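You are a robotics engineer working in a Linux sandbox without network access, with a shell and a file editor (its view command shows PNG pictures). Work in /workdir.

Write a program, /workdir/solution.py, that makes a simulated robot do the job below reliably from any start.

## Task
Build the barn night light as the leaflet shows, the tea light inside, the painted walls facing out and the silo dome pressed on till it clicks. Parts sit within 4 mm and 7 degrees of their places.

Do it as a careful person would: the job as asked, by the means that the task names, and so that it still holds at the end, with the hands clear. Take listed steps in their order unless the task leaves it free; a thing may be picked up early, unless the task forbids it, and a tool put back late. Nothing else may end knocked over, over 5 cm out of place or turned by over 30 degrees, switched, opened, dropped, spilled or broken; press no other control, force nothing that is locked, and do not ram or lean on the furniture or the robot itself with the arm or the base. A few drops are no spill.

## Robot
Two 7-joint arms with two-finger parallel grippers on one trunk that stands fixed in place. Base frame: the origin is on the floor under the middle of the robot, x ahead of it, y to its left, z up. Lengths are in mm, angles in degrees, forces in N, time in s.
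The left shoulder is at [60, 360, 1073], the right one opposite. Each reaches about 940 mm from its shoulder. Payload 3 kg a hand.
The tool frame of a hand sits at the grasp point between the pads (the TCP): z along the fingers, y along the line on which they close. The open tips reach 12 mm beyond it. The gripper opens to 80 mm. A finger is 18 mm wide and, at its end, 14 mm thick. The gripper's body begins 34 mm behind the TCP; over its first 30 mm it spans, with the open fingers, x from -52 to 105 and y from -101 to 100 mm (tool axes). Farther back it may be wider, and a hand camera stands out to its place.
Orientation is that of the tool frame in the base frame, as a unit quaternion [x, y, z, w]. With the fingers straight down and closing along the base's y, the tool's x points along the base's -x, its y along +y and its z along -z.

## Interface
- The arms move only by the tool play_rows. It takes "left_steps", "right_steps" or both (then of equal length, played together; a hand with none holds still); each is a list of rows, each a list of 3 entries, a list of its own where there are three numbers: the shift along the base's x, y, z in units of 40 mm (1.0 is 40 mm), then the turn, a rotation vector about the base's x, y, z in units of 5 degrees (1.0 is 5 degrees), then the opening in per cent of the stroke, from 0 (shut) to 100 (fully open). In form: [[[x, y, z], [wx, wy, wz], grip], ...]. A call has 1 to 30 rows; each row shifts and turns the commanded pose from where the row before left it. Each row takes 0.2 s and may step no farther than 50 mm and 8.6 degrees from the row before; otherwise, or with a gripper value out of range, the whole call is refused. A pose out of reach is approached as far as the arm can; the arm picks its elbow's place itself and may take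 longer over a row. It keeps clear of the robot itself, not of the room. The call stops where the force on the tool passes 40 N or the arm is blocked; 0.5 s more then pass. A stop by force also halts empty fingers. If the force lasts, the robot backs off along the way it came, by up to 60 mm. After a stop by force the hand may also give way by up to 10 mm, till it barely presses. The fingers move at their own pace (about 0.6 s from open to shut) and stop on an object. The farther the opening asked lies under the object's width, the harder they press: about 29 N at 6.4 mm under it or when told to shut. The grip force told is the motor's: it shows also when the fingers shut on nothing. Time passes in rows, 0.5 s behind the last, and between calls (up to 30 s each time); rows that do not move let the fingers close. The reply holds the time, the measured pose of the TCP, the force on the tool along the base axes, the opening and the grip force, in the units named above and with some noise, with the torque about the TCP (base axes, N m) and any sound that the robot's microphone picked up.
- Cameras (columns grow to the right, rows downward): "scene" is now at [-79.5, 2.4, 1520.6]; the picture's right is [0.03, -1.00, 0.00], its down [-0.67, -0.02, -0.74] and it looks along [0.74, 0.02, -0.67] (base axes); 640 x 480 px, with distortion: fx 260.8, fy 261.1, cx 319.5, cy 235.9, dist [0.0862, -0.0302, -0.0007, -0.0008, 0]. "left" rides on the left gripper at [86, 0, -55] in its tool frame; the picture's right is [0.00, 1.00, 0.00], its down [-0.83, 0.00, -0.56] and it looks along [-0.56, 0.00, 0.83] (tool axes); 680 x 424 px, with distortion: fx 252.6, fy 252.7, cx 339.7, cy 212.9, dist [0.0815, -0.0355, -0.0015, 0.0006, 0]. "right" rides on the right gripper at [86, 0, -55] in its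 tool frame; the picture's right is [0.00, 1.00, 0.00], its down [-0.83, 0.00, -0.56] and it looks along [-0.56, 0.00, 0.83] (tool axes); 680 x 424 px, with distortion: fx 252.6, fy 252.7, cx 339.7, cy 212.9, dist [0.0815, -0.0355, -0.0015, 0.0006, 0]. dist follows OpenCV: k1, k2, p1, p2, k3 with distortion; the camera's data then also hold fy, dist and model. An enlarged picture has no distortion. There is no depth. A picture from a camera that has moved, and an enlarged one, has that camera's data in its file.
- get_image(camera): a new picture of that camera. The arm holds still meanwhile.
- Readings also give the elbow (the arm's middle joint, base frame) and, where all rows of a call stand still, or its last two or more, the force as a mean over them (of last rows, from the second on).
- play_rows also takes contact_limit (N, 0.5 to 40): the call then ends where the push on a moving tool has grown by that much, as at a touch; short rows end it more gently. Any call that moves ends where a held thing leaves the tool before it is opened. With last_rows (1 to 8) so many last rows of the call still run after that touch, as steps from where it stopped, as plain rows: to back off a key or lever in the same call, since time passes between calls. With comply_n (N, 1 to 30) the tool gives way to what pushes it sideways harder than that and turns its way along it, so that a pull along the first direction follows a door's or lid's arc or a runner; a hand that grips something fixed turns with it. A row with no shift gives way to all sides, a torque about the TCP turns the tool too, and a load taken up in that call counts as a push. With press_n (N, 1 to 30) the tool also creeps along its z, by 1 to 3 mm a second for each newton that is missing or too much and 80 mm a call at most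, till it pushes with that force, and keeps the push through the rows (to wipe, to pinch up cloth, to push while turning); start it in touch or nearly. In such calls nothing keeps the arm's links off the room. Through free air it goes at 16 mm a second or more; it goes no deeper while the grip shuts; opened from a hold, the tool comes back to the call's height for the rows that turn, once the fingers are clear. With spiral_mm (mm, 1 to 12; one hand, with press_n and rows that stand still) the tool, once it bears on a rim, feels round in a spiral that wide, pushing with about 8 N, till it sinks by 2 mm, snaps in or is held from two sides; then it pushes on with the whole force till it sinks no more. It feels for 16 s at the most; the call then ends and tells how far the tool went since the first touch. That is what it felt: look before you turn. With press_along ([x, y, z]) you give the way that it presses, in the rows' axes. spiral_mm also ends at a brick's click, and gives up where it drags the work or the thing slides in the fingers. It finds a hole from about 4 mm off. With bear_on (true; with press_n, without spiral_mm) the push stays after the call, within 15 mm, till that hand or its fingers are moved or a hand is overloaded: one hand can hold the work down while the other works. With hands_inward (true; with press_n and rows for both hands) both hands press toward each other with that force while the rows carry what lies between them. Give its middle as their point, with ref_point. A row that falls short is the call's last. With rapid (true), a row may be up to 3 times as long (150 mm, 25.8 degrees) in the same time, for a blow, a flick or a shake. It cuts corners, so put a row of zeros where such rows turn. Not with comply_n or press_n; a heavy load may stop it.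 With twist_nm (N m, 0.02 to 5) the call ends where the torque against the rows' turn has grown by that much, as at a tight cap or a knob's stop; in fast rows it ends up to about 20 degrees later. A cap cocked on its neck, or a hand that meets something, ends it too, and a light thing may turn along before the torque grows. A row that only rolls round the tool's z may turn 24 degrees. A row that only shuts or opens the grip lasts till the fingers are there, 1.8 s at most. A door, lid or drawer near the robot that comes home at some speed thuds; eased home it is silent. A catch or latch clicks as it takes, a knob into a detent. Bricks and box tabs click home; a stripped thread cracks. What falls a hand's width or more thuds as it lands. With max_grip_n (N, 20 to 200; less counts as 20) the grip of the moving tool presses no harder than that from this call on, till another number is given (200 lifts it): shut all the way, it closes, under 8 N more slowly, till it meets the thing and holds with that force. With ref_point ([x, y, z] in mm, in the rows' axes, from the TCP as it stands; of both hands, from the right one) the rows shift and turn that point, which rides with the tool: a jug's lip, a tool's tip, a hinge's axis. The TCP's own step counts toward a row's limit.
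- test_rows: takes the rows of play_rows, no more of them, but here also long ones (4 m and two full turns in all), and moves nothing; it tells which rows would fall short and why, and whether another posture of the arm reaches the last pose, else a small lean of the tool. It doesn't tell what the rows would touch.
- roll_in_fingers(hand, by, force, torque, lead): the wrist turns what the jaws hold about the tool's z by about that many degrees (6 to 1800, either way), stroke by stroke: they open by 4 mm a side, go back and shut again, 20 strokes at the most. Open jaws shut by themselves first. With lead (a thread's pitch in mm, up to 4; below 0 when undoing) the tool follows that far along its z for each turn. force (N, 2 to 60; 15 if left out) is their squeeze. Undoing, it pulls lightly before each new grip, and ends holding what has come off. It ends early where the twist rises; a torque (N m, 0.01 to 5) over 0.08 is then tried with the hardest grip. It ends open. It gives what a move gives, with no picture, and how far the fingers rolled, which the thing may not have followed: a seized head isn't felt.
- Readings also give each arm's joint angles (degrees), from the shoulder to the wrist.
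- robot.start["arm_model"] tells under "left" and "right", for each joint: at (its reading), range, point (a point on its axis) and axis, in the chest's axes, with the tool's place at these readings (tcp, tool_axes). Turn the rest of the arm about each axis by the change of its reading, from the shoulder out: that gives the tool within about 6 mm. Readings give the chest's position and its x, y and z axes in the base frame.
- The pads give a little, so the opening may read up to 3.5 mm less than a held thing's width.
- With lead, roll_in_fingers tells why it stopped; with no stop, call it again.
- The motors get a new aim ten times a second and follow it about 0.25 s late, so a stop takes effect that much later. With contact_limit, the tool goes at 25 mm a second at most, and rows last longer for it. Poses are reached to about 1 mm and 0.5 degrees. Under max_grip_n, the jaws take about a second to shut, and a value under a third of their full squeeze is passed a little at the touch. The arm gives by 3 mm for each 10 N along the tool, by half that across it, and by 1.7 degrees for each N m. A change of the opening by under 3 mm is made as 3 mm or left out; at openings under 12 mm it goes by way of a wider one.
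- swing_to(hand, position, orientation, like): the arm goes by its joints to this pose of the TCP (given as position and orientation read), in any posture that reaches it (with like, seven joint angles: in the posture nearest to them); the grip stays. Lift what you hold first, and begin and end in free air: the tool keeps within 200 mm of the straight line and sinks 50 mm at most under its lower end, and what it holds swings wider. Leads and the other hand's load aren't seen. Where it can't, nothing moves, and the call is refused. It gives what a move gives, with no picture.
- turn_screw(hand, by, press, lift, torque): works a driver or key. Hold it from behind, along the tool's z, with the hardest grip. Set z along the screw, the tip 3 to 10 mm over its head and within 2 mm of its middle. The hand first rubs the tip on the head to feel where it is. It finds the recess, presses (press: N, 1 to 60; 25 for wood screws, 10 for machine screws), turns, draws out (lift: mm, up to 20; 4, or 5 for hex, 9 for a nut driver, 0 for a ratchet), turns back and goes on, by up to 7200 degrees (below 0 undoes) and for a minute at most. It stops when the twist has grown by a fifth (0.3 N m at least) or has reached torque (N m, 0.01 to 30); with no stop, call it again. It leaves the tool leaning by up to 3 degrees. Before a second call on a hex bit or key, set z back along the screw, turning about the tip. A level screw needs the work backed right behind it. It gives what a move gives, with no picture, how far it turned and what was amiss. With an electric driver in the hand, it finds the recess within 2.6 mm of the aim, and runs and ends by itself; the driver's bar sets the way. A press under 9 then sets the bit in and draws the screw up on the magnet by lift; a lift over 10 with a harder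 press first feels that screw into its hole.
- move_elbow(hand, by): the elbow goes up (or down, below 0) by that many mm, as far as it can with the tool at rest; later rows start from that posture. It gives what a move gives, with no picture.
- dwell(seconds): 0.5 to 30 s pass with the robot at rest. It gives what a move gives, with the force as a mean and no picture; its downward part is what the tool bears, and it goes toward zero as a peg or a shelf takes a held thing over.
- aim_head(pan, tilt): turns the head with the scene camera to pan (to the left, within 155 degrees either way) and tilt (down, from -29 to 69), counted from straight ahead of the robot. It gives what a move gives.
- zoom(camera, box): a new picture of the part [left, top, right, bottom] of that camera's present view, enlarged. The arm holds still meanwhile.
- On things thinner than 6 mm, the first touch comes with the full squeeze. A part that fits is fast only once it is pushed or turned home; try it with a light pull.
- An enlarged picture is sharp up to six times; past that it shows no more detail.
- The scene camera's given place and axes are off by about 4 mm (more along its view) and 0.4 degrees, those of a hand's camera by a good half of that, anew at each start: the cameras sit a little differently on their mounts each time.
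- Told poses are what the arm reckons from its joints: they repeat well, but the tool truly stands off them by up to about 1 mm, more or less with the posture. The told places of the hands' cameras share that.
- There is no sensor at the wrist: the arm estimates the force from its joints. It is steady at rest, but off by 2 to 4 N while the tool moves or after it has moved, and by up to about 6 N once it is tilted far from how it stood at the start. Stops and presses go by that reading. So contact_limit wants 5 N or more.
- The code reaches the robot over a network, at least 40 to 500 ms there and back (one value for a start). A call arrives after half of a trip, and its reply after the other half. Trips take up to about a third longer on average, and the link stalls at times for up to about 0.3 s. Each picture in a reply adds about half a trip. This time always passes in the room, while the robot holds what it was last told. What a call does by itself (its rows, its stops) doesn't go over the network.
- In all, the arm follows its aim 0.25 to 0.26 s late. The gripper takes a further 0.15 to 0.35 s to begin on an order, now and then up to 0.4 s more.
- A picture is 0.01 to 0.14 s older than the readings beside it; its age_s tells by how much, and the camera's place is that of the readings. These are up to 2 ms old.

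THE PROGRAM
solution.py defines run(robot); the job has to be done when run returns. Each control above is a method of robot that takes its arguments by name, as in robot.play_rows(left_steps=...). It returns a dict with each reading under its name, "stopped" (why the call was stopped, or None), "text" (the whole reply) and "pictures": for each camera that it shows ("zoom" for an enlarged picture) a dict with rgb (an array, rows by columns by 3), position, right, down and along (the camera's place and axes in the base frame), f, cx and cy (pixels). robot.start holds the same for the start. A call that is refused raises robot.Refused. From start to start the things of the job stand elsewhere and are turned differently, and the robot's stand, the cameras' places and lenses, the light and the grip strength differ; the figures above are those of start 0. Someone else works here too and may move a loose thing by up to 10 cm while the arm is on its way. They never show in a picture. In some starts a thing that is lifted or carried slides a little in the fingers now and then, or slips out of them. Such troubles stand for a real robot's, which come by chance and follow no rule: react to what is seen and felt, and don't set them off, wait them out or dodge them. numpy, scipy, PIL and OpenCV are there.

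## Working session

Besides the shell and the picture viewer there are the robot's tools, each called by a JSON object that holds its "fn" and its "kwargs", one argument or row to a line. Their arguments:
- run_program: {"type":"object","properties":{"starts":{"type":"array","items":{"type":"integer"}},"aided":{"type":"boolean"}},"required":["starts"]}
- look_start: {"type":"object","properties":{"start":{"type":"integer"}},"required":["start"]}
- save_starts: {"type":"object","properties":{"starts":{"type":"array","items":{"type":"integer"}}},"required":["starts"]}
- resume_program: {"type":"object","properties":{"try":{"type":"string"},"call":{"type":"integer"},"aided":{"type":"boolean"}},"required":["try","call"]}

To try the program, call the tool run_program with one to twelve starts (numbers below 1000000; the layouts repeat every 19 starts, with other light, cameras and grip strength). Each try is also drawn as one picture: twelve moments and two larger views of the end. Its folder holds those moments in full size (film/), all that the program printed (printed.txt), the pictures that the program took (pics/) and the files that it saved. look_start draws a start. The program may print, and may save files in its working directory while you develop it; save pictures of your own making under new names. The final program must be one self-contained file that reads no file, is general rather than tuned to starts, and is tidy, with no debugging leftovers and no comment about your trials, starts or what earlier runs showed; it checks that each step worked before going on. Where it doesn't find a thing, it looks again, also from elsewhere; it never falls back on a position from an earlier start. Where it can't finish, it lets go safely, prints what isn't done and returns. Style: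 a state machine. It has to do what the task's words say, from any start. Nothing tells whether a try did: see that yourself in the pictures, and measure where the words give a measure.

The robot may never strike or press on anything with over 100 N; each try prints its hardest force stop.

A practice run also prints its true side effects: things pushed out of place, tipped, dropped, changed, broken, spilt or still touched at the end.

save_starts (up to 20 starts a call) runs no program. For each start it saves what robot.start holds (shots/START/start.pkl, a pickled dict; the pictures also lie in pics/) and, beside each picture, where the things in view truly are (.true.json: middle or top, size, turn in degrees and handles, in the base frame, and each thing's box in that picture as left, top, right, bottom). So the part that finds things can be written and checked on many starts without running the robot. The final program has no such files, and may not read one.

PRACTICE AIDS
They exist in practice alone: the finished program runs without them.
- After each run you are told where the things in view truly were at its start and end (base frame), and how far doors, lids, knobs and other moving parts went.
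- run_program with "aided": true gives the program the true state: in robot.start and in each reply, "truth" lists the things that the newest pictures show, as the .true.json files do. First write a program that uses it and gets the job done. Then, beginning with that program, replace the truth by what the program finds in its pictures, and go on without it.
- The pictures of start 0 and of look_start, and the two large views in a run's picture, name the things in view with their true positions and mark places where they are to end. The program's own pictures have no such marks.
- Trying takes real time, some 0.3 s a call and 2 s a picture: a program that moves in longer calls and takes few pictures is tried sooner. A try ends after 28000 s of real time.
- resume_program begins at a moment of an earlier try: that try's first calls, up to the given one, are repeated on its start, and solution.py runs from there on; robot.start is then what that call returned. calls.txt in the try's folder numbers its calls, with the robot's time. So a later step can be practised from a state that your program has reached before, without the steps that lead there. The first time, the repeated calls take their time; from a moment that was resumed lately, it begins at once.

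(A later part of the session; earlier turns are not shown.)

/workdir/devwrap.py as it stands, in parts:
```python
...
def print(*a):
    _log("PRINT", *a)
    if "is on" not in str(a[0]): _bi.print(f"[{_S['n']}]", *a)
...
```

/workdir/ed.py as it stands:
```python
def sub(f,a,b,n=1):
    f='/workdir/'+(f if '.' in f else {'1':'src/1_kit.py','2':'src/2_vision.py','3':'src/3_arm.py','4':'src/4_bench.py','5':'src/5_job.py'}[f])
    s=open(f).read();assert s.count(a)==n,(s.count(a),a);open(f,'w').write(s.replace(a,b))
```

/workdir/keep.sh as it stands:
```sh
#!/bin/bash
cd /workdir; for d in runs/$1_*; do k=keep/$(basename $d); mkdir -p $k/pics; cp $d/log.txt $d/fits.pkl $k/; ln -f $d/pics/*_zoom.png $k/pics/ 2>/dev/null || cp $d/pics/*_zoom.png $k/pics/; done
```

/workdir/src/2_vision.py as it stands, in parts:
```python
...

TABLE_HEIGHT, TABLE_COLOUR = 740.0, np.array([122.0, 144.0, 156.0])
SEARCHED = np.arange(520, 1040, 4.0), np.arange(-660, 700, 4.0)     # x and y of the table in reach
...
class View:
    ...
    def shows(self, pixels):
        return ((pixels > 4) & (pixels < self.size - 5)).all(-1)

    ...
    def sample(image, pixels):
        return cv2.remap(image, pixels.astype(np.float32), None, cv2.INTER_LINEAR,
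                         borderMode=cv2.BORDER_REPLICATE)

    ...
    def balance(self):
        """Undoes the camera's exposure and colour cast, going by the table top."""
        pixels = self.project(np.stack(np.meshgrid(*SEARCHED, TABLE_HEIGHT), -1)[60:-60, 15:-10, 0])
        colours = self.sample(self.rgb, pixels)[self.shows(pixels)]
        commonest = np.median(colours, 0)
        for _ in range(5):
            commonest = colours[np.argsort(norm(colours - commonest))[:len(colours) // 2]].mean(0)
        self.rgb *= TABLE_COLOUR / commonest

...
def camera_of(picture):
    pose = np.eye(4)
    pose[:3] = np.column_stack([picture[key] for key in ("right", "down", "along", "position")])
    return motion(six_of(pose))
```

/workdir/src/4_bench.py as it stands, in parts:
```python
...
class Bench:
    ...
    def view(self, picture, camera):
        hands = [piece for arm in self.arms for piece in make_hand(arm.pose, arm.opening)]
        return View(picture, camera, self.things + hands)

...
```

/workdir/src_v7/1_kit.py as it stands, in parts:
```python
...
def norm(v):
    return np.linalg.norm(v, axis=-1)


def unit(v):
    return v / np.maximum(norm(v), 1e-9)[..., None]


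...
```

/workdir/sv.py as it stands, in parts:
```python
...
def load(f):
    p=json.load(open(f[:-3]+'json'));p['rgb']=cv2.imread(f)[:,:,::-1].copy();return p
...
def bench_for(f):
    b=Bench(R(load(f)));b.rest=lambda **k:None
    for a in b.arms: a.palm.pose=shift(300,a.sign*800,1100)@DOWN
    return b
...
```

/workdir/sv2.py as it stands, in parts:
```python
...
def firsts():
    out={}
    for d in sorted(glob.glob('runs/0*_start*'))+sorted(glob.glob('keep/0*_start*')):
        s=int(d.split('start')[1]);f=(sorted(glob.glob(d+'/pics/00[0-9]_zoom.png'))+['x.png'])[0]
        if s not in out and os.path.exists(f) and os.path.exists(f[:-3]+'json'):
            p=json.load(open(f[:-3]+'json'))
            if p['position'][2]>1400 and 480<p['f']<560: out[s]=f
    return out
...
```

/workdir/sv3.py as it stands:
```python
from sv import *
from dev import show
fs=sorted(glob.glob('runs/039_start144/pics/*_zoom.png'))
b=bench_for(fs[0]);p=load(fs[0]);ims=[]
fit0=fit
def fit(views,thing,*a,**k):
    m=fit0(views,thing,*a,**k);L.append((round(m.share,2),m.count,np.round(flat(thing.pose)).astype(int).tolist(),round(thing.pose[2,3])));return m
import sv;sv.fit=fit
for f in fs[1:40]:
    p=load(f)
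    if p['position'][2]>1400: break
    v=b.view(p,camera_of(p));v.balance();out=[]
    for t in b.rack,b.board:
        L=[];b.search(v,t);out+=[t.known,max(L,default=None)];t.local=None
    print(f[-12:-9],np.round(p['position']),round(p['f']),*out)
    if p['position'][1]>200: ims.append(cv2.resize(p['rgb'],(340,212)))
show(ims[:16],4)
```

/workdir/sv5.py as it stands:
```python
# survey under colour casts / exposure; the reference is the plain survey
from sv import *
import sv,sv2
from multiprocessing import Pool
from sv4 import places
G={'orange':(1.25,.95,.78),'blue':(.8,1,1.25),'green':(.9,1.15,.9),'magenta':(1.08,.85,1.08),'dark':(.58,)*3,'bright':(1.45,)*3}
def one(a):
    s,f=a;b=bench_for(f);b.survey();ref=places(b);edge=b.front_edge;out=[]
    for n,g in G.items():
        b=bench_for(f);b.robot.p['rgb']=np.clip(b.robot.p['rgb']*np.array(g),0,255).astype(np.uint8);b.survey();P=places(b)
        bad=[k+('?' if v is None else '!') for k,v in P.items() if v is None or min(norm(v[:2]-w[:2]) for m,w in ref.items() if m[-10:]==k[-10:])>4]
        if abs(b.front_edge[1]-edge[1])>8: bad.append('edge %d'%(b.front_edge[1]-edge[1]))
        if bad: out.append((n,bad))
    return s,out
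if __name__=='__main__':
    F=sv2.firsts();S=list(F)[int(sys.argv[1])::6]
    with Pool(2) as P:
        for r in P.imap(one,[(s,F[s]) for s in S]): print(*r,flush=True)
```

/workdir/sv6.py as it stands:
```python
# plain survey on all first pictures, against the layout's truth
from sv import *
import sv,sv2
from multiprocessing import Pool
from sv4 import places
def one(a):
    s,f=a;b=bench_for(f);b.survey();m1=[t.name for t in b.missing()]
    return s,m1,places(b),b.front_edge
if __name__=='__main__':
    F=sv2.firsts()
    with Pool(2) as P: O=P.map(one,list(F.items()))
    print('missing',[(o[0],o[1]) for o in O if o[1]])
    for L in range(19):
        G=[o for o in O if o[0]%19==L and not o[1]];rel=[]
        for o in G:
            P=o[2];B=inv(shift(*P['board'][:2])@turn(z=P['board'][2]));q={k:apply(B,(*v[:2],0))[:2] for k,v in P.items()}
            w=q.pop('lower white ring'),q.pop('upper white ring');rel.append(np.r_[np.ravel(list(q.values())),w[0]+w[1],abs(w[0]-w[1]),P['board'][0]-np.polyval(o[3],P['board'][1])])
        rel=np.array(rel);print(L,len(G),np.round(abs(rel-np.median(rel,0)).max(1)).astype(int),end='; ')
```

```bash
cd /workdir && export OMP_NUM_THREADS=1 && python - <<'E'
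from ed import sub
sub('2',"""[60:-60, 15:-10, 0])
        colours = self.sample(self.rgb, pixels)[self.shows(pixels)]
        commonest = np.median(colours, 0)
        for _ in range(5):
            commonest = colours[np.argsort(norm(colours - commonest))[:len(colours) // 2]].mean(0)
""","""[::2, 15::2, 0])
        colours, commonest = self.sample(self.rgb, pixels)[self.shows(pixels)], TABLE_COLOUR
        for _ in range(8):
            commonest = np.median(colours[np.argsort(-unit(colours) @ commonest)[:len(colours) // 3]], 0)
""")
E
./build.sh final; grep -n "def unit" -A3 src/1_kit.py; python - <<'E'
from sv import *
import sv2
C=[]
for s,f in sv2.firsts().items():
    b=bench_for(f);p=load(f);v=b.view(p,camera_of(p));r=v.rgb.mean((0,1));v.balance();C.append(v.rgb.mean((0,1))/r)
C=np.array(C);print(np.median(C,0),C.std(0),C.min(0),C.max(0),TABLE_COLOUR/np.median(C,0),sep='\n')
for f in sorted(glob.glob('runs/039_start144/pics/*_zoom.png'))[1:60:2]:
    p=load(f);v=b.view(p,camera_of(p));r=v.rgb.mean((0,1));v.balance();print(f[-12:-9],v.rgb.mean((0,1))/r,end=' ')
E
timeout 300 python sv3.py | cut -c1-140 | grep -E "^(038|041|043|062|098|100|102|118|121|123|128|008|010|110|140|142)"
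```

```text
2152 final.py
30:def unit(v):
31-    return v / np.maximum(norm(v), 1e-9)[..., None]
32-
33-
[1.   0.97 0.97]
[0.07 0.06 0.07]
[0.88 0.87 0.82]
[1.2  1.19 1.19]
[122.47 148.05 160.65]
008 [1.3  1.25 1.27] 014 [1.17 1.14 1.16] 023 [1.15 1.11 1.12] 029 [1.22 1.17 1.19] 034 [1.17 1.14 1.16] 041 [1.33 1.27 1.28] 049 [0.94 0.93 0.94] 057 [1.13 1.12 1.13] 066 [1.26 1.21 1.23] 075 [1.   0.98 1.  ] 081 [1.03 1.02 1.04] 090 [1.37 1.31 1.33] 098 [1.26 1.2  1.22] 102 [1.42 1.37 1.4 ] 110 [1.02 1.   1.02] 118 [1.32 1.26 1.27] 123 [1.21 1.18 1.2 ] 130 [1.36 1.29 1.31] 138 [1.03 1.02 1.04] 142 [1.13 1.11 1.13] 151 [1.34 1.29 1.32] 159 [1.01 0.99 1.01] 163 [1.   0.99 1.01] 170 [1.38 1.32 1.34] 176 [1.32 1.26 1.28] 180 [1.3  1.26 1.28] 188 [1.14 1.12 1.15] 196 [1.42 1.35 1.38] 200 [1.22 1.19 1.22] 207 [1.3  1.24 1.26] 008 [ 620.  -96. 1060.] 239 False (0.05, 374, [446, 173, -117], 758) True (0.92, 718, [785, 53, -78], 759)
010 [ 638.  109. 1061.] 239 False (0.07, 491, [408, -345, -89], 758) True (0.84, 706, [783, 51, -78], 759)
038 [ 623.  291. 1061.] 239 True (0.86, 518, [705, 390, -101], 755) False (0.34, 920, [778, 81, -78], 759)
041 [ 641.  495. 1061.] 239 True (0.86, 515, [704, 388, -101], 755) False (0.27, 1059, [794, -3, -78], 760)
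043 [ 800.  467. 1060.] 239 True (0.66, 444, [702, 389, -101], 755) True (0.75, 644, [781, 51, -78], 758)
062 [ 539.    4. 1061.] 239 True (0.67, 472, [705, 390, -101], 753) True (0.89, 724, [785, 52, -78], 759)
098 [ 624.  291. 1061.] 239 True (0.86, 520, [705, 390, -101], 754) False (0.34, 919, [778, 81, -78], 759)
100 [ 642.  496. 1060.] 239 True (0.85, 511, [703, 388, -101], 755) False (0.26, 1053, [794, -3, -78], 760)
102 [ 800.  468. 1061.] 239 True (0.67, 438, [702, 389, -101], 755) True (0.72, 646, [781, 51, -78], 758)
110 [ 557. -410. 1062.] 239 False (0.24, 490, [825, 21, -78], 768) False (0.62, 611, [784, 57, -78], 759)
118 [ 539.  205. 1061.] 239 True (0.81, 541, [706, 390, -101], 754) True (0.92, 606, [785, 52, -78], 759)
121 [ 558.  409. 1060.] 239 True (0.86, 557, [704, 388, -101], 755) True (0.79, 697, [784, 50, -78], 758)
123 [ 716.  381. 1060.] 239 True (0.81, 463, [702, 389, -101], 755) True (0.96, 660, [782, 51, -78], 759)
128 [ 623.  294. 1061.] 239 True (0.86, 494, [705, 390, -101], 754) False (0.33, 916, [777, 82, -78], 762)
140 [ 736. -409. 1062.] 239 False (0.11, 326, [470, -67, -121], 758) False (0.54, 711, [781, 57, -77], 759)
142 [ 897. -380. 1062.] 239 False (0.15, 293, [406, -541, -77], 758) False (0.57, 654, [781, 52, -78], 762)
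```

```bash
cd /workdir && export OMP_NUM_THREADS=1 && sed -i 's/\[122.0, 144.0, 156.0\]/[122.0, 147.0, 159.0]/' src/2_vision.py && ./build.sh && timeout 280 python sv6.py; echo; timeout 280 python sv5.py 3
```

```text
2152 final.py
missing []
0 4 [1 1 4 2]; 1 3 [1 1 0]; 2 5 [2 2 2 0 3]; 3 3 [3 6 0]; 4 5 [4 1 3 8 2]; 5 3 [3 1 0]; 6 3 [5 1 6]; 7 5 [3 3 5 3 0]; 8 2 [3 3]; 9 4 [1 6 1 1]; 10 5 [1 3 5 2 1]; 11 7 [ 5  3  2  5  1  2 11]; 12 4 [1 3 2 1]; 13 5 [4 2 3 3 4]; 14 3 [0 3 4]; 15 4 [3 3 4 1]; 16 5 [3 2 1 4 3]; 17 4 [3 2 1 2]; 18 4 [1 0 3 0]; 
7 []
5 []
32 []
35 []
54 []
60 []
73 []
86 []
93 []
108 []
120 []
130 [('bright', ['edge 11'])]
140 []
```

{"fn": "run_program", "kwargs": {
  "starts": [144,1000,1151,1078,1161,1196,1107,1030,1101,1066,1112,1125],
  "aided": true
}}

```text
start 144: the program ran to its end; ended at 1169 s after 541 calls; force stops 0; side effects: none; picture: runs/050_start144/film.png
truly, at the start (base frame, mm): barn base board middle [783.0, 52.0, 801.0], turned -78.0 degrees; barn gable middle [818.0, 432.0, 802.0], turned -101.0 degrees; barn gable middle [794.0, 307.0, 802.0], turned -101.0 degrees; barn side wall middle [750.0, 446.0, 780.0], turned -101.0 degrees; barn side wall middle [725.0, 320.0, 780.0], turned -101.0 degrees; plywood pine middle [688.0, 495.0, 791.0], turned -101.0 degrees; plywood pine middle [649.0, 298.0, 791.0], turned -101.0 degrees; plywood sunflower middle [675.0, 428.0, 782.0], turned -101.0 degrees; plywood sunflower middle [663.0, 365.0, 782.0], turned -101.0 degrees; picket fence middle [621.0, 489.0, 772.0], turned -101.0 degrees; picket fence middle [589.0, 329.0, 772.0], turned -101.0 degrees; battery tea light middle [611.0, 11.0, 757.0], turned -97.0 degrees; barn roof middle [926.0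, -205.0, 777.0], turned -100.0 degrees; cupola middle [592.0, 86.0, 754.0], turned -90.0 degrees; heart finial middle [605.0, 409.0, 768.0], turned -101.0 degrees; silo ring middle [593.0, -165.0, 755.0], turned -122.0 degrees
truly, at the end (base frame, mm): barn base board middle [682.0, 94.0, 801.0], turned -95.0 degrees; barn gable middle [751.0, 124.0, 806.0], turned 85.0 degrees; barn gable middle [663.0, 131.0, 806.0], turned -95.0 degrees; barn side wall middle [710.0, 171.0, 784.0], turned 175.0 degrees; barn side wall middle [704.0, 84.0, 784.0], turned -5.0 degrees; plywood pine middle [750.0, 217.0, 795.0], turned -95.0 degrees; plywood pine middle [729.0, -44.0, 795.0], turned -95.0 degrees; plywood sunflower middle [680.0, 220.0, 786.0], turned -95.0 degrees; plywood sunflower middle [658.0, -32.0, 786.0], turned -95.0 degrees; picket fence middle [610.0, 25.0, 776.0], turned -95.0 degrees; picket fence middle [626.0, 215.0, 776.0], turned -95.0 degrees; battery tea light middle [708.0, 127.0, 775.0], turned -102.0 degrees; barn roof middle [708.0, 128.0, 848.0], turned -95.0 degrees; cupola middle [708.0, 127.0, 890.0], turned -95.0 degrees; heart finial middle [707.0, 127.0, 914.0], turned -95.0 degrees; silo ring middle [708.0, 14.0, 777.0], turned -126.0 degrees
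[541] All parts are on.

start 1000: the program ran to its end; ended at 1143 s after 520 calls; force stops 0; side effects: none; picture: runs/050_start1000/film.png
truly, at the start (base frame, mm): barn base board middle [788.0, 106.0, 801.0], turned -79.0 degrees; barn gable middle [884.0, 525.0, 802.0], turned -87.0 degrees; barn gable middle [891.0, 397.0, 802.0], turned -87.0 degrees; barn side wall middle [814.0, 521.0, 780.0], turned -87.0 degrees; barn side wall middle [821.0, 393.0, 780.0], turned -87.0 degrees; plywood pine middle [742.0, 553.0, 791.0], turned -87.0 degrees; plywood pine middle [753.0, 353.0, 791.0], turned -87.0 degrees; plywood sunflower middle [746.0, 485.0, 782.0], turned -87.0 degrees; plywood sunflower middle [749.0, 421.0, 782.0], turned -87.0 degrees; picket fence middle [678.0, 532.0, 772.0], turned -87.0 degrees; picket fence middle [687.0, 368.0, 772.0], turned -87.0 degrees; battery tea light middle [625.0, 65.0, 757.0], turned -119.0 degrees; barn roof middle [886.0, -157.0, 777.0], turned -44.0 degrees; cupola middle [628.0, 138.0, 754.0], turned -85.0 degrees; heart finial middle [682.0, 450.0, 768.0], turned -87.0 degrees; silo ring middle [652.0, -20.0, 755.0], turned -64.0 degrees
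truly, at the end (base frame, mm): barn base board middle [689.0, 128.0, 801.0], turned -91.0 degrees; barn gable middle [755.0, 163.0, 806.0], turned 89.0 degrees; barn gable middle [667.0, 163.0, 806.0], turned -91.0 degrees; barn side wall middle [711.0, 207.0, 784.0], turned 179.0 degrees; barn side wall middle [711.0, 119.0, 784.0], turned -1.0 degrees; plywood pine middle [748.0, 256.0, 795.0], turned -90.0 degrees; plywood pine middle [745.0, -6.0, 795.0], turned -91.0 degrees; plywood sunflower middle [678.0, 253.0, 786.0], turned -90.0 degrees; plywood sunflower middle [673.0, 0.0, 786.0], turned -90.0 degrees; picket fence middle [622.0, 53.0, 776.0], turned -90.0 degrees; picket fence middle [624.0, 244.0, 776.0], turned -91.0 degrees; battery tea light middle [712.0, 162.0, 775.0], turned -121.0 degrees; barn roof middle [712.0, 163.0, 848.0], turned -90.0 degrees; cupola middle [711.0, 163.0, 890.0], turned -91.0 degrees; heart finial middle [711.0, 163.0, 914.0], turned -91.0 degrees; silo ring middle [720.0, 50.0, 837.0], turned -49.0 degrees
[520] All parts are on.

start 1151: the program ran to its end; ended at 1419 s after 654 calls; force stops 0; side effects: none; picture: runs/050_start1151/film.png
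truly, at the start (base frame, mm): barn base board middle [783.0, 52.0, 801.0], turned -78.0 degrees; barn gable middle [818.0, 432.0, 802.0], turned -101.0 degrees; barn gable middle [794.0, 307.0, 802.0], turned -101.0 degrees; barn side wall middle [750.0, 446.0, 780.0], turned -101.0 degrees; barn side wall middle [725.0, 320.0, 780.0], turned -101.0 degrees; plywood pine middle [688.0, 495.0, 791.0], turned -101.0 degrees; plywood pine middle [649.0, 298.0, 791.0], turned -101.0 degrees; plywood sunflower middle [675.0, 428.0, 782.0], turned -101.0 degrees; plywood sunflower middle [663.0, 365.0, 782.0], turned -101.0 degrees; picket fence middle [621.0, 489.0, 772.0], turned -101.0 degrees; picket fence middle [589.0, 329.0, 772.0], turned -101.0 degrees; battery tea light middle [611.0, 11.0, 757.0], turned -97.0 degrees; barn roof middle [926.0, -205.0, 777.0], turned -100.0 degrees; cupola middle [592.0, 86.0, 754.0], turned -90.0 degrees; heart finial middle [605.0, 409.0, 768.0], turned -101.0 degrees; silo ring middle [593.0, -165.0, 755.0], turned -122.0 degrees
truly, at the end (base frame, mm): barn base board middle [667.0, 93.0, 801.0], turned -91.0 degrees; barn gable middle [734.0, 127.0, 806.0], turned 89.0 degrees; barn gable middle [646.0, 129.0, 806.0], turned -91.0 degrees; barn side wall middle [691.0, 172.0, 784.0], turned 178.0 degrees; barn side wall middle [689.0, 84.0, 784.0], turned -1.0 degrees; plywood pine middle [728.0, 220.0, 795.0], turned -91.0 degrees; plywood pine middle [722.0, -42.0, 795.0], turned -91.0 degrees; plywood sunflower middle [658.0, 219.0, 786.0], turned -91.0 degrees; plywood sunflower middle [650.0, -34.0, 786.0], turned 89.0 degrees; picket fence middle [599.0, 20.0, 776.0], turned -91.0 degrees; picket fence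 middle [604.0, 210.0, 776.0], turned -92.0 degrees; battery tea light middle [690.0, 127.0, 775.0], turned -98.0 degrees; barn roof middle [690.0, 128.0, 848.0], turned -91.0 degrees; cupola middle [690.0, 128.0, 890.0], turned -91.0 degrees; heart finial middle [690.0, 127.0, 914.0], turned -91.0 degrees; silo ring middle [698.0, 15.0, 777.0], turned -123.0 degrees
[152] Trouble: stopped in row 8 (right hand): the held thing left the tool; the commanded pose is now the measured one
[205] Trouble: stopped in row 5 (left hand): the held thing left the tool; the commanded pose is now the measured one
[489] Trouble: stopped in row 10 (left hand): the held thing left the tool; the commanded pose is now the measured one
[654] All parts are on.

start 1078: the program ran to its end; ended at 1067 s after 529 calls; force stops 0; side effects: none; picture: runs/050_start1078/film.png
truly, at the start (base frame, mm): barn base board middle [814.0, 88.0, 801.0], turned -78.0 degrees; barn gable middle [882.0, 492.0, 802.0], turned -82.0 degrees; barn gable middle [900.0, 365.0, 802.0], turned -82.0 degrees; barn side wall middle [813.0, 482.0, 780.0], turned -82.0 degrees; barn side wall middle [830.0, 355.0, 780.0], turned -82.0 degrees; plywood pine middle [739.0, 508.0, 791.0], turned -82.0 degrees; plywood pine middle [766.0, 310.0, 791.0], turned -82.0 degrees; plywood sunflower middle [748.0, 441.0, 782.0], turned -82.0 degrees; plywood sunflower middle [757.0, 377.0, 782.0], turned -82.0 degrees; picket fence middle [677.0, 482.0, 772.0], turned -82.0 degrees; picket fence middle [699.0, 319.0, 772.0], turned -82.0 degrees; battery tea light middle [629.0, 28.0, 757.0], turned -72.0 degrees; barn roof middle [882.0, -186.0, 777.0], turned -90.0 degrees; cupola middle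 [611.0, 105.0, 754.0], turned -90.0 degrees; heart finial middle [688.0, 400.0, 768.0], turned -82.0 degrees; silo ring middle [668.0, -111.0, 755.0], turned -99.0 degrees
truly, at the end (base frame, mm): barn base board middle [686.0, 112.0, 801.0], turned -92.0 degrees; barn gable middle [753.0, 144.0, 806.0], turned 88.0 degrees; barn gable middle [665.0, 148.0, 806.0], turned -92.0 degrees; barn side wall middle [711.0, 190.0, 784.0], turned 177.0 degrees; barn side wall middle [707.0, 102.0, 784.0], turned -2.0 degrees; plywood pine middle [749.0, 237.0, 795.0], turned -92.0 degrees; plywood pine middle [738.0, -24.0, 795.0], turned -93.0 degrees; plywood sunflower middle [679.0, 237.0, 786.0], turned -92.0 degrees; plywood sunflower middle [667.0, -15.0, 786.0], turned -92.0 degrees; picket fence middle [617.0, 39.0, 776.0], turned -92.0 degrees; picket fence middle [624.0, 230.0, 776.0], turned -92.0 degrees; battery tea light middle [710.0, 145.0, 775.0], turned 0.0 degrees; barn roof middle [710.0, 146.0, 848.0], turned -92.0 degrees; cupola middle [709.0, 146.0, 890.0], turned -92.0 degrees; heart finial middle [709.0, 145.0, 914.0], turned -92.0 degrees; silo ring middle [714.0, 33.0, 837.0], turned -71.0 degrees
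[529] All parts are on.

start 1161: the program ran to its end; ended at 1139 s after 520 calls; force stops 0; side effects: none; picture: runs/050_start1161/film.png
truly, at the start (base frame, mm): barn base board middle [764.0, -34.0, 801.0], turned -89.0 degrees; barn gable middle [816.0, 376.0, 802.0], turned -96.0 degrees; barn gable middle [803.0, 248.0, 802.0], turned -96.0 degrees; barn side wall middle [746.0, 382.0, 780.0], turned -96.0 degrees; barn side wall middle [734.0, 255.0, 780.0], turned -96.0 degrees; plywood pine middle [680.0, 425.0, 791.0], turned -96.0 degrees; plywood pine middle [661.0, 226.0, 791.0], turned -96.0 degrees; plywood sunflower middle [673.0, 357.0, 782.0], turned -96.0 degrees; plywood sunflower middle [667.0, 294.0, 782.0], turned -96.0 degrees; picket fence middle [614.0, 413.0, 772.0], turned -96.0 degrees; picket fence middle [598.0, 250.0, 772.0], turned -96.0 degrees; battery tea light middle [607.0, -44.0, 757.0], turned -66.0 degrees; barn roof middle [891.0, -311.0, 777.0], turned -77.0 degrees; cupola middle [632.0, 151.0, 754.0], turned -120.0 degrees; heart finial middle [606.0, 332.0, 768.0], turned -96.0 degrees; silo ring middle [603.0, -171.0, 755.0], turned -66.0 degrees
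truly, at the end (base frame, mm): barn base board middle [632.0, 37.0, 801.0], turned -91.0 degrees; barn gable middle [699.0, 71.0, 806.0], turned 88.0 degrees; barn gable middle [611.0, 73.0, 806.0], turned -92.0 degrees; barn side wall middle [656.0, 115.0, 784.0], turned 178.0 degrees; barn side wall middle [654.0, 28.0, 784.0], turned -1.0 degrees; plywood pine middle [693.0, 164.0, 795.0], turned -91.0 degrees; plywood pine middle [687.0, -98.0, 795.0], turned -92.0 degrees; plywood sunflower middle [623.0, 163.0, 786.0], turned -91.0 degrees; plywood sunflower middle [615.0, -90.0, 786.0], turned -91.0 degrees; picket fence middle [565.0, -36.0, 776.0], turned -91.0 degrees; picket fence middle [569.0, 154.0, 776.0], turned -92.0 degrees; battery tea light middle [656.0, 71.0, 775.0], turned 7.0 degrees; barn roof middle [655.0, 72.0, 848.0], turned -91.0 degrees; cupola middle [655.0, 72.0, 890.0], turned -92.0 degrees; heart finial middle [655.0, 72.0, 914.0], turned -92.0 degrees; silo ring middle [662.0, -42.0, 777.0], turned -14.0 degrees
[520] All parts are on.

start 1196: the program ran to its end; ended at 1177 s after 542 calls; force stops 0; side effects: none; picture: runs/050_start1196/film.png
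truly, at the start (base frame, mm): barn base board middle [819.0, 17.0, 801.0], turned -94.0 degrees; barn gable middle [839.0, 437.0, 802.0], turned -90.0 degrees; barn gable middle [838.0, 309.0, 802.0], turned -90.0 degrees; barn side wall middle [769.0, 437.0, 780.0], turned -90.0 degrees; barn side wall middle [768.0, 309.0, 780.0], turned -90.0 degrees; plywood pine middle [699.0, 474.0, 791.0], turned -90.0 degrees; plywood pine middle [698.0, 274.0, 791.0], turned -90.0 degrees; plywood sunflower middle [698.0, 406.0, 782.0], turned -90.0 degrees; plywood sunflower middle [698.0, 342.0, 782.0], turned -90.0 degrees; picket fence middle [634.0, 456.0, 772.0], turned -90.0 degrees; picket fence middle [633.0, 292.0, 772.0], turned -90.0 degrees; battery tea light middle [620.0, 33.0, 757.0], turned -99.0 degrees; barn roof middle [862.0, -254.0, 777.0], turned -82.0 degrees; cupola middle [671.0, 117.0, 754.0], turned -114.0 degrees; heart finial middle [633.0, 374.0, 768.0], turned -90.0 degrees; silo ring middle [635.0, -194.0, 755.0], turned -88.0 degrees
truly, at the end (base frame, mm): barn base board middle [664.0, 89.0, 801.0], turned -90.0 degrees; barn gable middle [729.0, 124.0, 806.0], turned 90.0 degrees; barn gable middle [641.0, 124.0, 806.0], turned -90.0 degrees; barn side wall middle [685.0, 168.0, 784.0], turned 180.0 degrees; barn side wall middle [686.0, 80.0, 784.0], turned 0.0 degrees; plywood pine middle [722.0, 216.0, 795.0], turned -90.0 degrees; plywood pine middle [722.0, -45.0, 795.0], turned -90.0 degrees; plywood sunflower middle [652.0, 213.0, 786.0], turned -90.0 degrees; plywood sunflower middle [650.0, -40.0, 786.0], turned -90.0 degrees; picket fence middle [598.0, 14.0, 776.0], turned -90.0 degrees; picket fence middle [597.0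, 204.0, 776.0], turned -90.0 degrees; battery tea light middle [686.0, 124.0, 775.0], turned 37.0 degrees; barn roof middle [685.0, 124.0, 848.0], turned -90.0 degrees; cupola middle [685.0, 123.0, 890.0], turned -90.0 degrees; heart finial middle [686.0, 123.0, 914.0], turned -90.0 degrees; silo ring middle [696.0, 11.0, 777.0], turned -58.0 degrees
[145] Trouble: stopped in row 7 (left hand): the held thing left the tool; the commanded pose is now the measured one
[344] Trouble: stopped in row 9 (right hand): the held thing left the tool; the commanded pose is now the measured one
[542] All parts are on.

start 1107: the program ran to its end; ended at 1113 s after 508 calls; force stops 0; side effects: none; picture: runs/050_start1107/film.png
truly, at the start (base frame, mm): barn base board middle [844.0, 82.0, 801.0], turned -106.0 degrees; barn gable middle [809.0, 471.0, 802.0], turned -88.0 degrees; barn gable middle [813.0, 343.0, 802.0], turned -88.0 degrees; barn side wall middle [739.0, 469.0, 780.0], turned -88.0 degrees; barn side wall middle [743.0, 341.0, 780.0], turned -88.0 degrees; plywood pine middle [668.0, 503.0, 791.0], turned -88.0 degrees; plywood pine middle [674.0, 303.0, 791.0], turned -88.0 degrees; plywood sunflower middle [670.0, 435.0, 782.0], turned -88.0 degrees; plywood sunflower middle [672.0, 371.0, 782.0], turned -88.0 degrees; picket fence middle [603.0, 483.0, 772.0], turned -88.0 degrees; picket fence middle [609.0, 319.0, 772.0], turned -88.0 degrees; battery tea light middle [621.0, -29.0, 757.0], turned -118.0 degrees; barn roof middle [896.0, -212.0, 777.0], turned -95.0 degrees; cupola middle [634.0, 151.0, 754.0], turned -102.0 degrees; heart finial middle [606.0, 401.0, 768.0], turned -88.0 degrees; silo ring middle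 [624.0, -146.0, 755.0], turned -108.0 degrees
truly, at the end (base frame, mm): barn base board middle [717.0, 99.0, 801.0], turned -111.0 degrees; barn gable middle [791.0, 108.0, 806.0], turned 68.0 degrees; barn gable middle [709.0, 140.0, 806.0], turned -111.0 degrees; barn side wall middle [766.0, 165.0, 784.0], turned 158.0 degrees; barn side wall middle [734.0, 83.0, 784.0], turned -21.0 degrees; plywood pine middle [817.0, 198.0, 795.0], turned -112.0 degrees; plywood pine middle [722.0, -46.0, 795.0], turned -112.0 degrees; plywood sunflower middle [751.0, 221.0, 786.0], turned -111.0 degrees; plywood sunflower middle [657.0, -15.0, 786.0], turned -111.0 degrees; picket fence middle [628.0, 54.0, 776.0], turned -111.0 degrees; picket fence middle [697.0, 230.0, 776.0], turned -112.0 degrees; battery tea light middle [750.0, 124.0, 775.0], turned -33.0 degrees; barn roof middle [751.0, 124.0, 848.0], turned -111.0 degrees; cupola middle [751.0, 123.0, 890.0], turned -112.0 degrees; heart finial middle [751.0, 123.0, 914.0], turned -112.0 degrees; silo ring middle [718.0, 15.0, 777.0], turned -130.0 degrees
[508] All parts are on.

start 1030: the program ran to its end; ended at 1039 s after 500 calls; force stops 0; side effects: none; picture: runs/050_start1030/film.png
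truly, at the start (base frame, mm): barn base board middle [823.0, 68.0, 801.0], turned -66.0 degrees; barn gable middle [908.0, 464.0, 802.0], turned -94.0 degrees; barn gable middle [899.0, 337.0, 802.0], turned -94.0 degrees; barn side wall middle [838.0, 469.0, 780.0], turned -94.0 degrees; barn side wall middle [830.0, 341.0, 780.0], turned -94.0 degrees; plywood pine middle [770.0, 509.0, 791.0], turned -94.0 degrees; plywood pine middle [757.0, 310.0, 791.0], turned -94.0 degrees; plywood sunflower middle [766.0, 442.0, 782.0], turned -94.0 degrees; plywood sunflower middle [762.0, 378.0, 782.0], turned -94.0 degrees; picket fence middle [704.0, 496.0, 772.0], turned -94.0 degrees; picket fence middle [694.0, 332.0, 772.0], turned -94.0 degrees; battery tea light middle [585.0, 25.0, 757.0], turned -89.0 degrees; barn roof middle [846.0, -227.0, 777.0], turned -82.0 degrees; cupola middle [610.0, 215.0, 754.0], turned -95.0 degrees; heart finial middle [699.0, 414.0, 768.0], turned -94.0 degrees; silo ring middle [630.0, -194.0, 755.0], turned -80.0 degrees
truly, at the end (base frame, mm): barn base board middle [670.0, 114.0, 801.0], turned -83.0 degrees; barn gable middle [731.0, 156.0, 806.0], turned 97.0 degrees; barn gable middle [644.0, 146.0, 806.0], turned -83.0 degrees; barn side wall middle [683.0, 195.0, 784.0], turned -174.0 degrees; barn side wall middle [693.0, 108.0, 784.0], turned 7.0 degrees; plywood pine middle [713.0, 248.0, 795.0], turned -83.0 degrees; plywood pine middle [743.0, -12.0, 795.0], turned -84.0 degrees; plywood sunflower middle [643.0, 237.0, 786.0], turned -83.0 degrees; plywood sunflower middle [671.0, -14.0, 786.0], turned -83.0 degrees; picket fence middle [613.0, 32.0, 776.0], turned -83.0 degrees; picket fence middle [591.0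, 220.0, 776.0], turned -83.0 degrees; battery tea light middle [689.0, 151.0, 775.0], turned -8.0 degrees; barn roof middle [688.0, 152.0, 848.0], turned -83.0 degrees; cupola middle [689.0, 151.0, 890.0], turned -83.0 degrees; heart finial middle [689.0, 151.0, 914.0], turned -84.0 degrees; silo ring middle [711.0, 40.0, 837.0], turned -43.0 degrees
[500] All parts are on.

start 1101: the program ran to its end; ended at 1140 s after 528 calls; force stops 1, the hardest at 81 N; side effects: none; picture: runs/050_start1101/film.png
truly, at the start (base frame, mm): barn base board middle [819.0, 17.0, 801.0], turned -94.0 degrees; barn gable middle [839.0, 437.0, 802.0], turned -90.0 degrees; barn gable middle [838.0, 309.0, 802.0], turned -90.0 degrees; barn side wall middle [769.0, 437.0, 780.0], turned -90.0 degrees; barn side wall middle [768.0, 309.0, 780.0], turned -90.0 degrees; plywood pine middle [699.0, 473.0, 791.0], turned -90.0 degrees; plywood pine middle [698.0, 273.0, 791.0], turned -90.0 degrees; plywood sunflower middle [698.0, 405.0, 782.0], turned -90.0 degrees; plywood sunflower middle [698.0, 341.0, 782.0], turned -90.0 degrees; picket fence middle [634.0, 456.0, 772.0], turned -90.0 degrees; picket fence middle [633.0, 292.0, 772.0], turned -90.0 degrees; battery tea light middle [620.0, 32.0, 757.0], turned -99.0 degrees; barn roof middle [862.0, -254.0, 777.0], turned -82.0 degrees; cupola middle [671.0, 117.0, 754.0], turned -114.0 degrees; heart finial middle [633.0, 374.0, 768.0], turned -90.0 degrees; silo ring middle [635.0, -194.0, 755.0], turned -88.0 degrees
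truly, at the end (base frame, mm): barn base board middle [664.0, 89.0, 801.0], turned -89.0 degrees; barn gable middle [730.0, 125.0, 806.0], turned 91.0 degrees; barn gable middle [641.0, 124.0, 806.0], turned -89.0 degrees; barn side wall middle [685.0, 168.0, 784.0], turned -180.0 degrees; barn side wall middle [686.0, 80.0, 784.0], turned 1.0 degrees; plywood pine middle [721.0, 218.0, 795.0], turned -89.0 degrees; plywood pine middle [723.0, -44.0, 795.0], turned -90.0 degrees; plywood sunflower middle [651.0, 214.0, 786.0], turned -89.0 degrees; plywood sunflower middle [652.0, -39.0, 786.0], turned -89.0 degrees; picket fence middle [599.0, 13.0, 776.0], turned -89.0 degrees; picket fence middle [597.0, 204.0, 776.0], turned -89.0 degrees; battery tea light middle [685.0, 124.0, 775.0], turned 36.0 degrees; barn roof middle [687.0, 124.0, 848.0], turned -89.0 degrees; cupola middle [687.0, 125.0, 890.0], turned -89.0 degrees; heart finial middle [687.0, 125.0, 914.0], turned -89.0 degrees; silo ring middle [697.0, 11.0, 837.0], turned -60.0 degrees
[280] Trouble: stopped in row 8 (right hand): the held thing left the tool; the commanded pose is now the measured one
[528] All parts are on.

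start 1066: the program ran to its end; ended at 1068 s after 528 calls; force stops 0; side effects: none; picture: runs/050_start1066/film.png
truly, at the start (base frame, mm): barn base board middle [764.0, -34.0, 801.0], turned -89.0 degrees; barn gable middle [816.0, 376.0, 802.0], turned -96.0 degrees; barn gable middle [803.0, 248.0, 802.0], turned -96.0 degrees; barn side wall middle [746.0, 382.0, 780.0], turned -96.0 degrees; barn side wall middle [734.0, 255.0, 780.0], turned -96.0 degrees; plywood pine middle [680.0, 425.0, 791.0], turned -96.0 degrees; plywood pine middle [661.0, 226.0, 791.0], turned -96.0 degrees; plywood sunflower middle [673.0, 357.0, 782.0], turned -96.0 degrees; plywood sunflower middle [667.0, 294.0, 782.0], turned -96.0 degrees; picket fence middle [614.0, 413.0, 772.0], turned -96.0 degrees; picket fence middle [598.0, 250.0, 772.0], turned -96.0 degrees; battery tea light middle [607.0, -44.0, 757.0], turned -66.0 degrees; barn roof middle [891.0, -310.0, 777.0], turned -77.0 degrees; cupola middle [632.0, 152.0, 754.0], turned -120.0 degrees; heart finial middle [606.0, 332.0, 768.0], turned -96.0 degrees; silo ring middle [603.0, -171.0, 755.0], turned -66.0 degrees
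truly, at the end (base frame, mm): barn base board middle [646.0, 40.0, 801.0], turned -95.0 degrees; barn gable middle [715.0, 68.0, 806.0], turned 84.0 degrees; barn gable middle [627.0, 76.0, 806.0], turned -96.0 degrees; barn side wall middle [675.0, 116.0, 784.0], turned 174.0 degrees; barn side wall middle [667.0, 29.0, 784.0], turned -5.0 degrees; plywood pine middle [715.0, 162.0, 795.0], turned -95.0 degrees; plywood pine middle [691.0, -99.0, 795.0], turned -95.0 degrees; plywood sunflower middle [645.0, 165.0, 786.0], turned -96.0 degrees; plywood sunflower middle [620.0, -86.0, 786.0], turned -95.0 degrees; picket fence middle [573.0, -29.0, 776.0], turned -96.0 degrees; picket fence middle [591.0, 160.0, 776.0], turned -95.0 degrees; battery tea light middle [671.0, 72.0, 775.0], turned -72.0 degrees; barn roof middle [672.0, 72.0, 848.0], turned -95.0 degrees; cupola middle [672.0, 73.0, 890.0], turned -95.0 degrees; heart finial middle [672.0, 73.0, 914.0], turned -95.0 degrees; silo ring middle [670.0, -41.0, 777.0], turned -27.0 degrees
[528] All parts are on.

start 1112: the program ran to its end; ended at 1105 s after 537 calls; force stops 0; side effects: none; picture: runs/050_start1112/film.png
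truly, at the start (base frame, mm): barn base board middle [811.0, -72.0, 801.0], turned -114.0 degrees; barn gable middle [856.0, 317.0, 802.0], turned -97.0 degrees; barn gable middle [840.0, 190.0, 802.0], turned -97.0 degrees; barn side wall middle [787.0, 325.0, 780.0], turned -97.0 degrees; barn side wall middle [771.0, 198.0, 780.0], turned -97.0 degrees; plywood pine middle [722.0, 370.0, 791.0], turned -97.0 degrees; plywood pine middle [697.0, 171.0, 791.0], turned -97.0 degrees; plywood sunflower middle [713.0, 302.0, 782.0], turned -97.0 degrees; plywood sunflower middle [705.0, 239.0, 782.0], turned -97.0 degrees; picket fence middle [655.0, 360.0, 772.0], turned -97.0 degrees; picket fence middle [635.0, 197.0, 772.0], turned -97.0 degrees; battery tea light middle [593.0, -116.0, 757.0], turned -98.0 degrees; barn roof middle [817.0, -379.0, 777.0], turned -95.0 degrees; cupola middle [610.0, -59.0, 754.0], turned -117.0 degrees; heart finial middle [645.0, 279.0, 768.0], turned -97.0 degrees; silo ring middle [593.0, -236.0, 755.0], turned -86.0 degrees
truly, at the end (base frame, mm): barn base board middle [666.0, -23.0, 801.0], turned -121.0 degrees; barn gable middle [741.0, -27.0, 806.0], turned 59.0 degrees; barn gable middle [666.0, 18.0, 806.0], turned -121.0 degrees; barn side wall middle [726.0, 33.0, 784.0], turned 148.0 degrees; barn side wall middle [680.0, -42.0, 784.0], turned -31.0 degrees; plywood pine middle [782.0, 56.0, 795.0], turned -121.0 degrees; plywood pine middle [645.0, -167.0, 795.0], turned -121.0 degrees; plywood sunflower middle [721.0, 91.0, 786.0], turned -121.0 degrees; plywood sunflower middle [587.0, -124.0, 786.0], turned -121.0 degrees; picket fence middle [570.0, -52.0, 776.0], turned -121.0 degrees; picket fence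 middle [670.0, 110.0, 776.0], turned -122.0 degrees; battery tea light middle [703.0, -5.0, 775.0], turned 170.0 degrees; barn roof middle [703.0, -4.0, 848.0], turned -121.0 degrees; cupola middle [704.0, -4.0, 890.0], turned -121.0 degrees; heart finial middle [704.0, -4.0, 914.0], turned -121.0 degrees; silo ring middle [652.0, -106.0, 777.0], turned -74.0 degrees
[70] Trouble: the cupola faces another way
[537] All parts are on.

start 1125: the program ran to its end; ended at 1143 s after 505 calls; force stops 0; side effects: none; picture: runs/050_start1125/film.png
truly, at the start (base frame, mm): barn base board middle [823.0, 68.0, 801.0], turned -66.0 degrees; barn gable middle [908.0, 465.0, 802.0], turned -94.0 degrees; barn gable middle [899.0, 337.0, 802.0], turned -94.0 degrees; barn side wall middle [838.0, 469.0, 780.0], turned -94.0 degrees; barn side wall middle [829.0, 341.0, 780.0], turned -94.0 degrees; plywood pine middle [770.0, 510.0, 791.0], turned -94.0 degrees; plywood pine middle [757.0, 310.0, 791.0], turned -94.0 degrees; plywood sunflower middle [766.0, 442.0, 782.0], turned -94.0 degrees; plywood sunflower middle [762.0, 378.0, 782.0], turned -94.0 degrees; picket fence middle [704.0, 496.0, 772.0], turned -94.0 degrees; picket fence middle [694.0, 332.0, 772.0], turned -94.0 degrees; battery tea light middle [585.0, 25.0, 757.0], turned -89.0 degrees; barn roof middle [846.0, -227.0, 777.0], turned -82.0 degrees; cupola middle [610.0, 216.0, 754.0], turned -95.0 degrees; heart finial middle [699.0, 414.0, 768.0], turned -94.0 degrees; silo ring middle [630.0, -194.0, 755.0], turned -80.0 degrees
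truly, at the end (base frame, mm): barn base board middle [677.0, 113.0, 801.0], turned -85.0 degrees; barn gable middle [739.0, 153.0, 806.0], turned 95.0 degrees; barn gable middle [652.0, 145.0, 806.0], turned -85.0 degrees; barn side wall middle [692.0, 193.0, 784.0], turned -175.0 degrees; barn side wall middle [700.0, 106.0, 784.0], turned 5.0 degrees; plywood pine middle [723.0, 245.0, 795.0], turned -85.0 degrees; plywood pine middle [746.0, -16.0, 795.0], turned -85.0 degrees; plywood sunflower middle [654.0, 236.0, 786.0], turned -85.0 degrees; plywood sunflower middle [674.0, -16.0, 786.0], turned -85.0 degrees; picket fence middle [618.0, 32.0, 776.0], turned -84.0 degrees; picket fence middle [601.0, 221.0, 776.0], turned -85.0 degrees; battery tea light middle [697.0, 149.0, 775.0], turned -9.0 degrees; barn roof middle [696.0, 149.0, 848.0], turned -85.0 degrees; cupola middle [696.0, 149.0, 890.0], turned -85.0 degrees; heart finial middle [697.0, 149.0, 914.0], turned -85.0 degrees; silo ring middle [716.0, 37.0, 777.0], turned -30.0 degrees
[505] All parts are on.
```

```bash
cd /workdir && ./keep.sh 050; rm -rf src_v8; cp -r src src_v8; grep -n -i "force" runs/050_start1101/log.txt | cut -c1-330 | head -5; cat lg.sh; ./lg.sh 050_start1101 276 300 260 | grep -v "fit#.*ring\|zoom\|fit#.*dome" | head -50
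```

```text
751:[363 790] play_ r 2 [0 0 0]  -> [696.9, 12.8, 852.8] F [-2.0, 0.4, -0.5] o 56.0 g 0.0 q [ 14  51  22  77 -21  56  -5] stopped in row 1 (right hand): the force on the tool passed its limit at 81 N (the readings are from after the stop); the commanded pose is now the measured one
950:[477 1029] play_ l 18 [ 0.  0. -8.] 9.0 -> [721.8, 216.7, 837.6] F [0.7, -3.4, 0.3] o 7.0 g 42.1 q [  0  40  14  96 -13  45 -69] stopped in row 12 (left hand): the force on the tool changed by as much as was asked; the commanded pose now lies on the row's line, as far along as the tool got
#!/bin/bash
# lg.sh RUNDIR from to  : compact log between call numbers
awk -v a=$2 -v b=$3 '{n=substr($1,2)+0; if(n>=a&&n<=b)print}' runs/$1/log.txt | sed -E 's/ q \[[^]]*\]//; s/play_ //; s/ +/ /g; s/\[ /[/g; s/the force on the tool changed by as much as was asked/TOUCH/' | grep -v " zoom " | cut -c1-${4:-200}
[276 602] r 7 [0. 0. -17.4] 9.0 -> [743.3, -233.7, 773.6] F [-2.4, 2.6, -0.4] o 57.5 g 0.0 
[277 604] r 4 [0. 0. -4.] 9.0 -> [742.8, -233.5, 769.8] F [-3.3, 3.6, -1.3] o 57.5 g 0.0 
[278 606] r 2 [0 0 0] -> [742.9, -233.5, 770.0] F [-3.2, 3.3, -1.3] o 45.0 g 42.3 
[279 608] r 6 [-0.1 0. 14.3] -> [742.9, -233.6, 784.1] F [-3.2, 1.9, -0.1] o 45.0 g 41.7 
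[279 608] == carry lower white ring
[280 610] odd thud
[280 610] r 10 [0. -0.1 207.1] -> [743.3, -234.3, 943.3] F [-1.7, 0.9, -1.2] o 18.5 g 0.1 heard: thud | stopped in row 8 (right hand): the held thing left the tool; the commanded pose is now the measured one
[280 610] PRINT Trouble: stopped in row 8 (right hand): the held thing left the tool; the commanded pose is now the measured one
[280 610] == recover lower white ring
[281 611] r 2 [0 0 0] -> [743.3, -234.2, 943.3] F [-2.0, 1.2, -0.8] o 56.0 g 0.0 
[282 614] r 9 [0. 0.1 60. ] -> [742.6, -233.9, 1003.4] F [-3.5, 3.3, -3.9] o 56.0 g 0.1 
[282 614] == survey lower white ring
[283 618] r 17 [-313.1 -285.9 46.7] -> [430.3, -519.7, 1050.2] F [-1.2, 1.9, -2.5] o 56.0 g 0.0 
[284 619] swing r 0 -> [430.3, -519.7, 1050.3] F [-1.0, 1.7, -1.8] o 56.0 g 0.2 
[285 620] aim_h r 0 -> [430.2, -520.0, 1050.1] F [-0.9, 1.1, -2.1] o 56.0 g 0.0 
[286 620] fit#201 board 0.87/313/0.86 [-0.01 -0.01 0. 0. 0. 0. ] @ [662.09 90.34 762. ] -89.6 true-err [-1.91 1.34 0. ] 0.4 tilt 0
[286 620] fit#202 rack 0.88/736/0.83 [-0.03 -0.02 0. 0. 0. -0.03] @ [721.48 393.88 758. ] -92.2 
[286 620] == seek lower white ring
[287 625] r 17 [279.1 325.8 -60.1] -> [708.9, -193.7, 989.9] F [-2.3, -0.9, -1.0] o 80.0 g 0.1 
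[289 629] r 19 [8.2 -86.1 0. ] -> [717.4, -279.7, 990.0] F [-1.6, 1.2, -2.3] o 80.0 g 0.0 
[291 631] move_ r 0 -> [717.2, -279.7, 989.7] F [-2.8, 2.3, -1.9] o 80.0 g 0.0 right hand out of reach, approached as far as the arm can: row 1
[292 635] r 15 [66.7 12.1 0.1] -> [783.6, -268.2, 990.0] F [-2.6, 1.1, -2.0] o 80.0 g 0.2 
[293 635] fit#206 board 0.70/480/0.63 [-0. 1.13 0. 0. 0. -0.11] @ [663.22 90.35 762. ] -89.8 true-err [-0.78 1.35 0. ] 0.2 tilt 0
[293 635] fit#207 rack 0.00/0/0.00 [-0. 0. 0. 0. 0. 0.] @ [721.48 393.88 758. ] -92.2 
[293 635] fit#208 tea light 0.00/0/0.00 [-0. 0. 0. 0. 0. -0.] @ [684.99 125.27 757.72] -89.8 true-err [0.13 0.11 0.22] 54.2 tilt 0
[293 635] fit#209 left sunflower 0.00/0/0.00 [0. 0. 0. 0. 0. 0.] @ [687.73 427.2 758. ] -92.2 true-err [-1.27 -0.8 0.25] -2.2 tilt 0
[293 635] fit#210 right sunflower 0.00/0/0.00 [-0. 0. 0. 0. 0. 0.] @ [685.28 363.24 758. ] -92.2 true-err [-1.72 0.24 0.25] -0.2 tilt 0
[293 635] fit#211 right pine 0.00/0/0.00 [0. 0. 0. 0. 0. 0.] @ [682.68 295.29 758. ] -92.2 true-err [-2.32 0.29 0. ] -0.2 tilt 0
[293 635] fit#212 left pine 0.00/0/0.00 [0. 0. 0. 0. 0. 0.] @ [690.32 495.15 758. ] -92.2 true-err [-1.68 0.15 0. ] -0.2 tilt 0
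[293 635] fit#213 left fence 0.00/0/0.00 [0. 0. 0. 0. 0. 0.] @ [618.42 315.76 758. ] -92.2 true-err [-1.58 0.76 0. ] -0.2 tilt 0
[293 635] fit#214 right fence 0.00/0/0.00 [-0. 0. 0. 0. 0. 0.] @ [624.68 479.64 758. ] -92.2 true-err [-1.32 0.64 0. ] -0.2 tilt 0
[293 635] best#215 lower white ring True 0.98/376 @ [746.44 -242.81 755.41] tilt 0 [([635.0, -194.0, 755.0], 0)] off 
[293 635] cpu 8.2
[293 635] == choose lower white ring
[293 635] == pick lower white ring
[293 635] plan right [-0. 0. 29.5 0. -0. 0. ] 0 150
[294 648] r 22 [-37.6 25.1 -129.2] -> [746.4, -242.4, 860.5] F [-0.9, 1.2, -1.0] o 58.0 g 0.0 
[295 650] r 5 [0. -0.1 -31.2] -> [745.9, -242.9, 829.7] F [-3.1, 0.5, 0.0] o 58.0 g 0.0 
[297 653] r 7 [0.6 0.2 -38.5] -> [746.9, -243.1, 791.2] F [-1.8, -0.4, -1.6] o 58.0 g 0.2 
[299 655] r 8 [0. 0.1 -17.6] 9.0 -> [747.4, -242.9, 774.0] F [-1.2, 2.2, -2.2] o 58.0 g 0.1 
[300 657] r 4 [-0.1 0.1 -4.1] 9.0 -> [747.4, -243.3, 769.0] F [-0.5, 0.2, -1.2] o 58.0 g 0.0 
```

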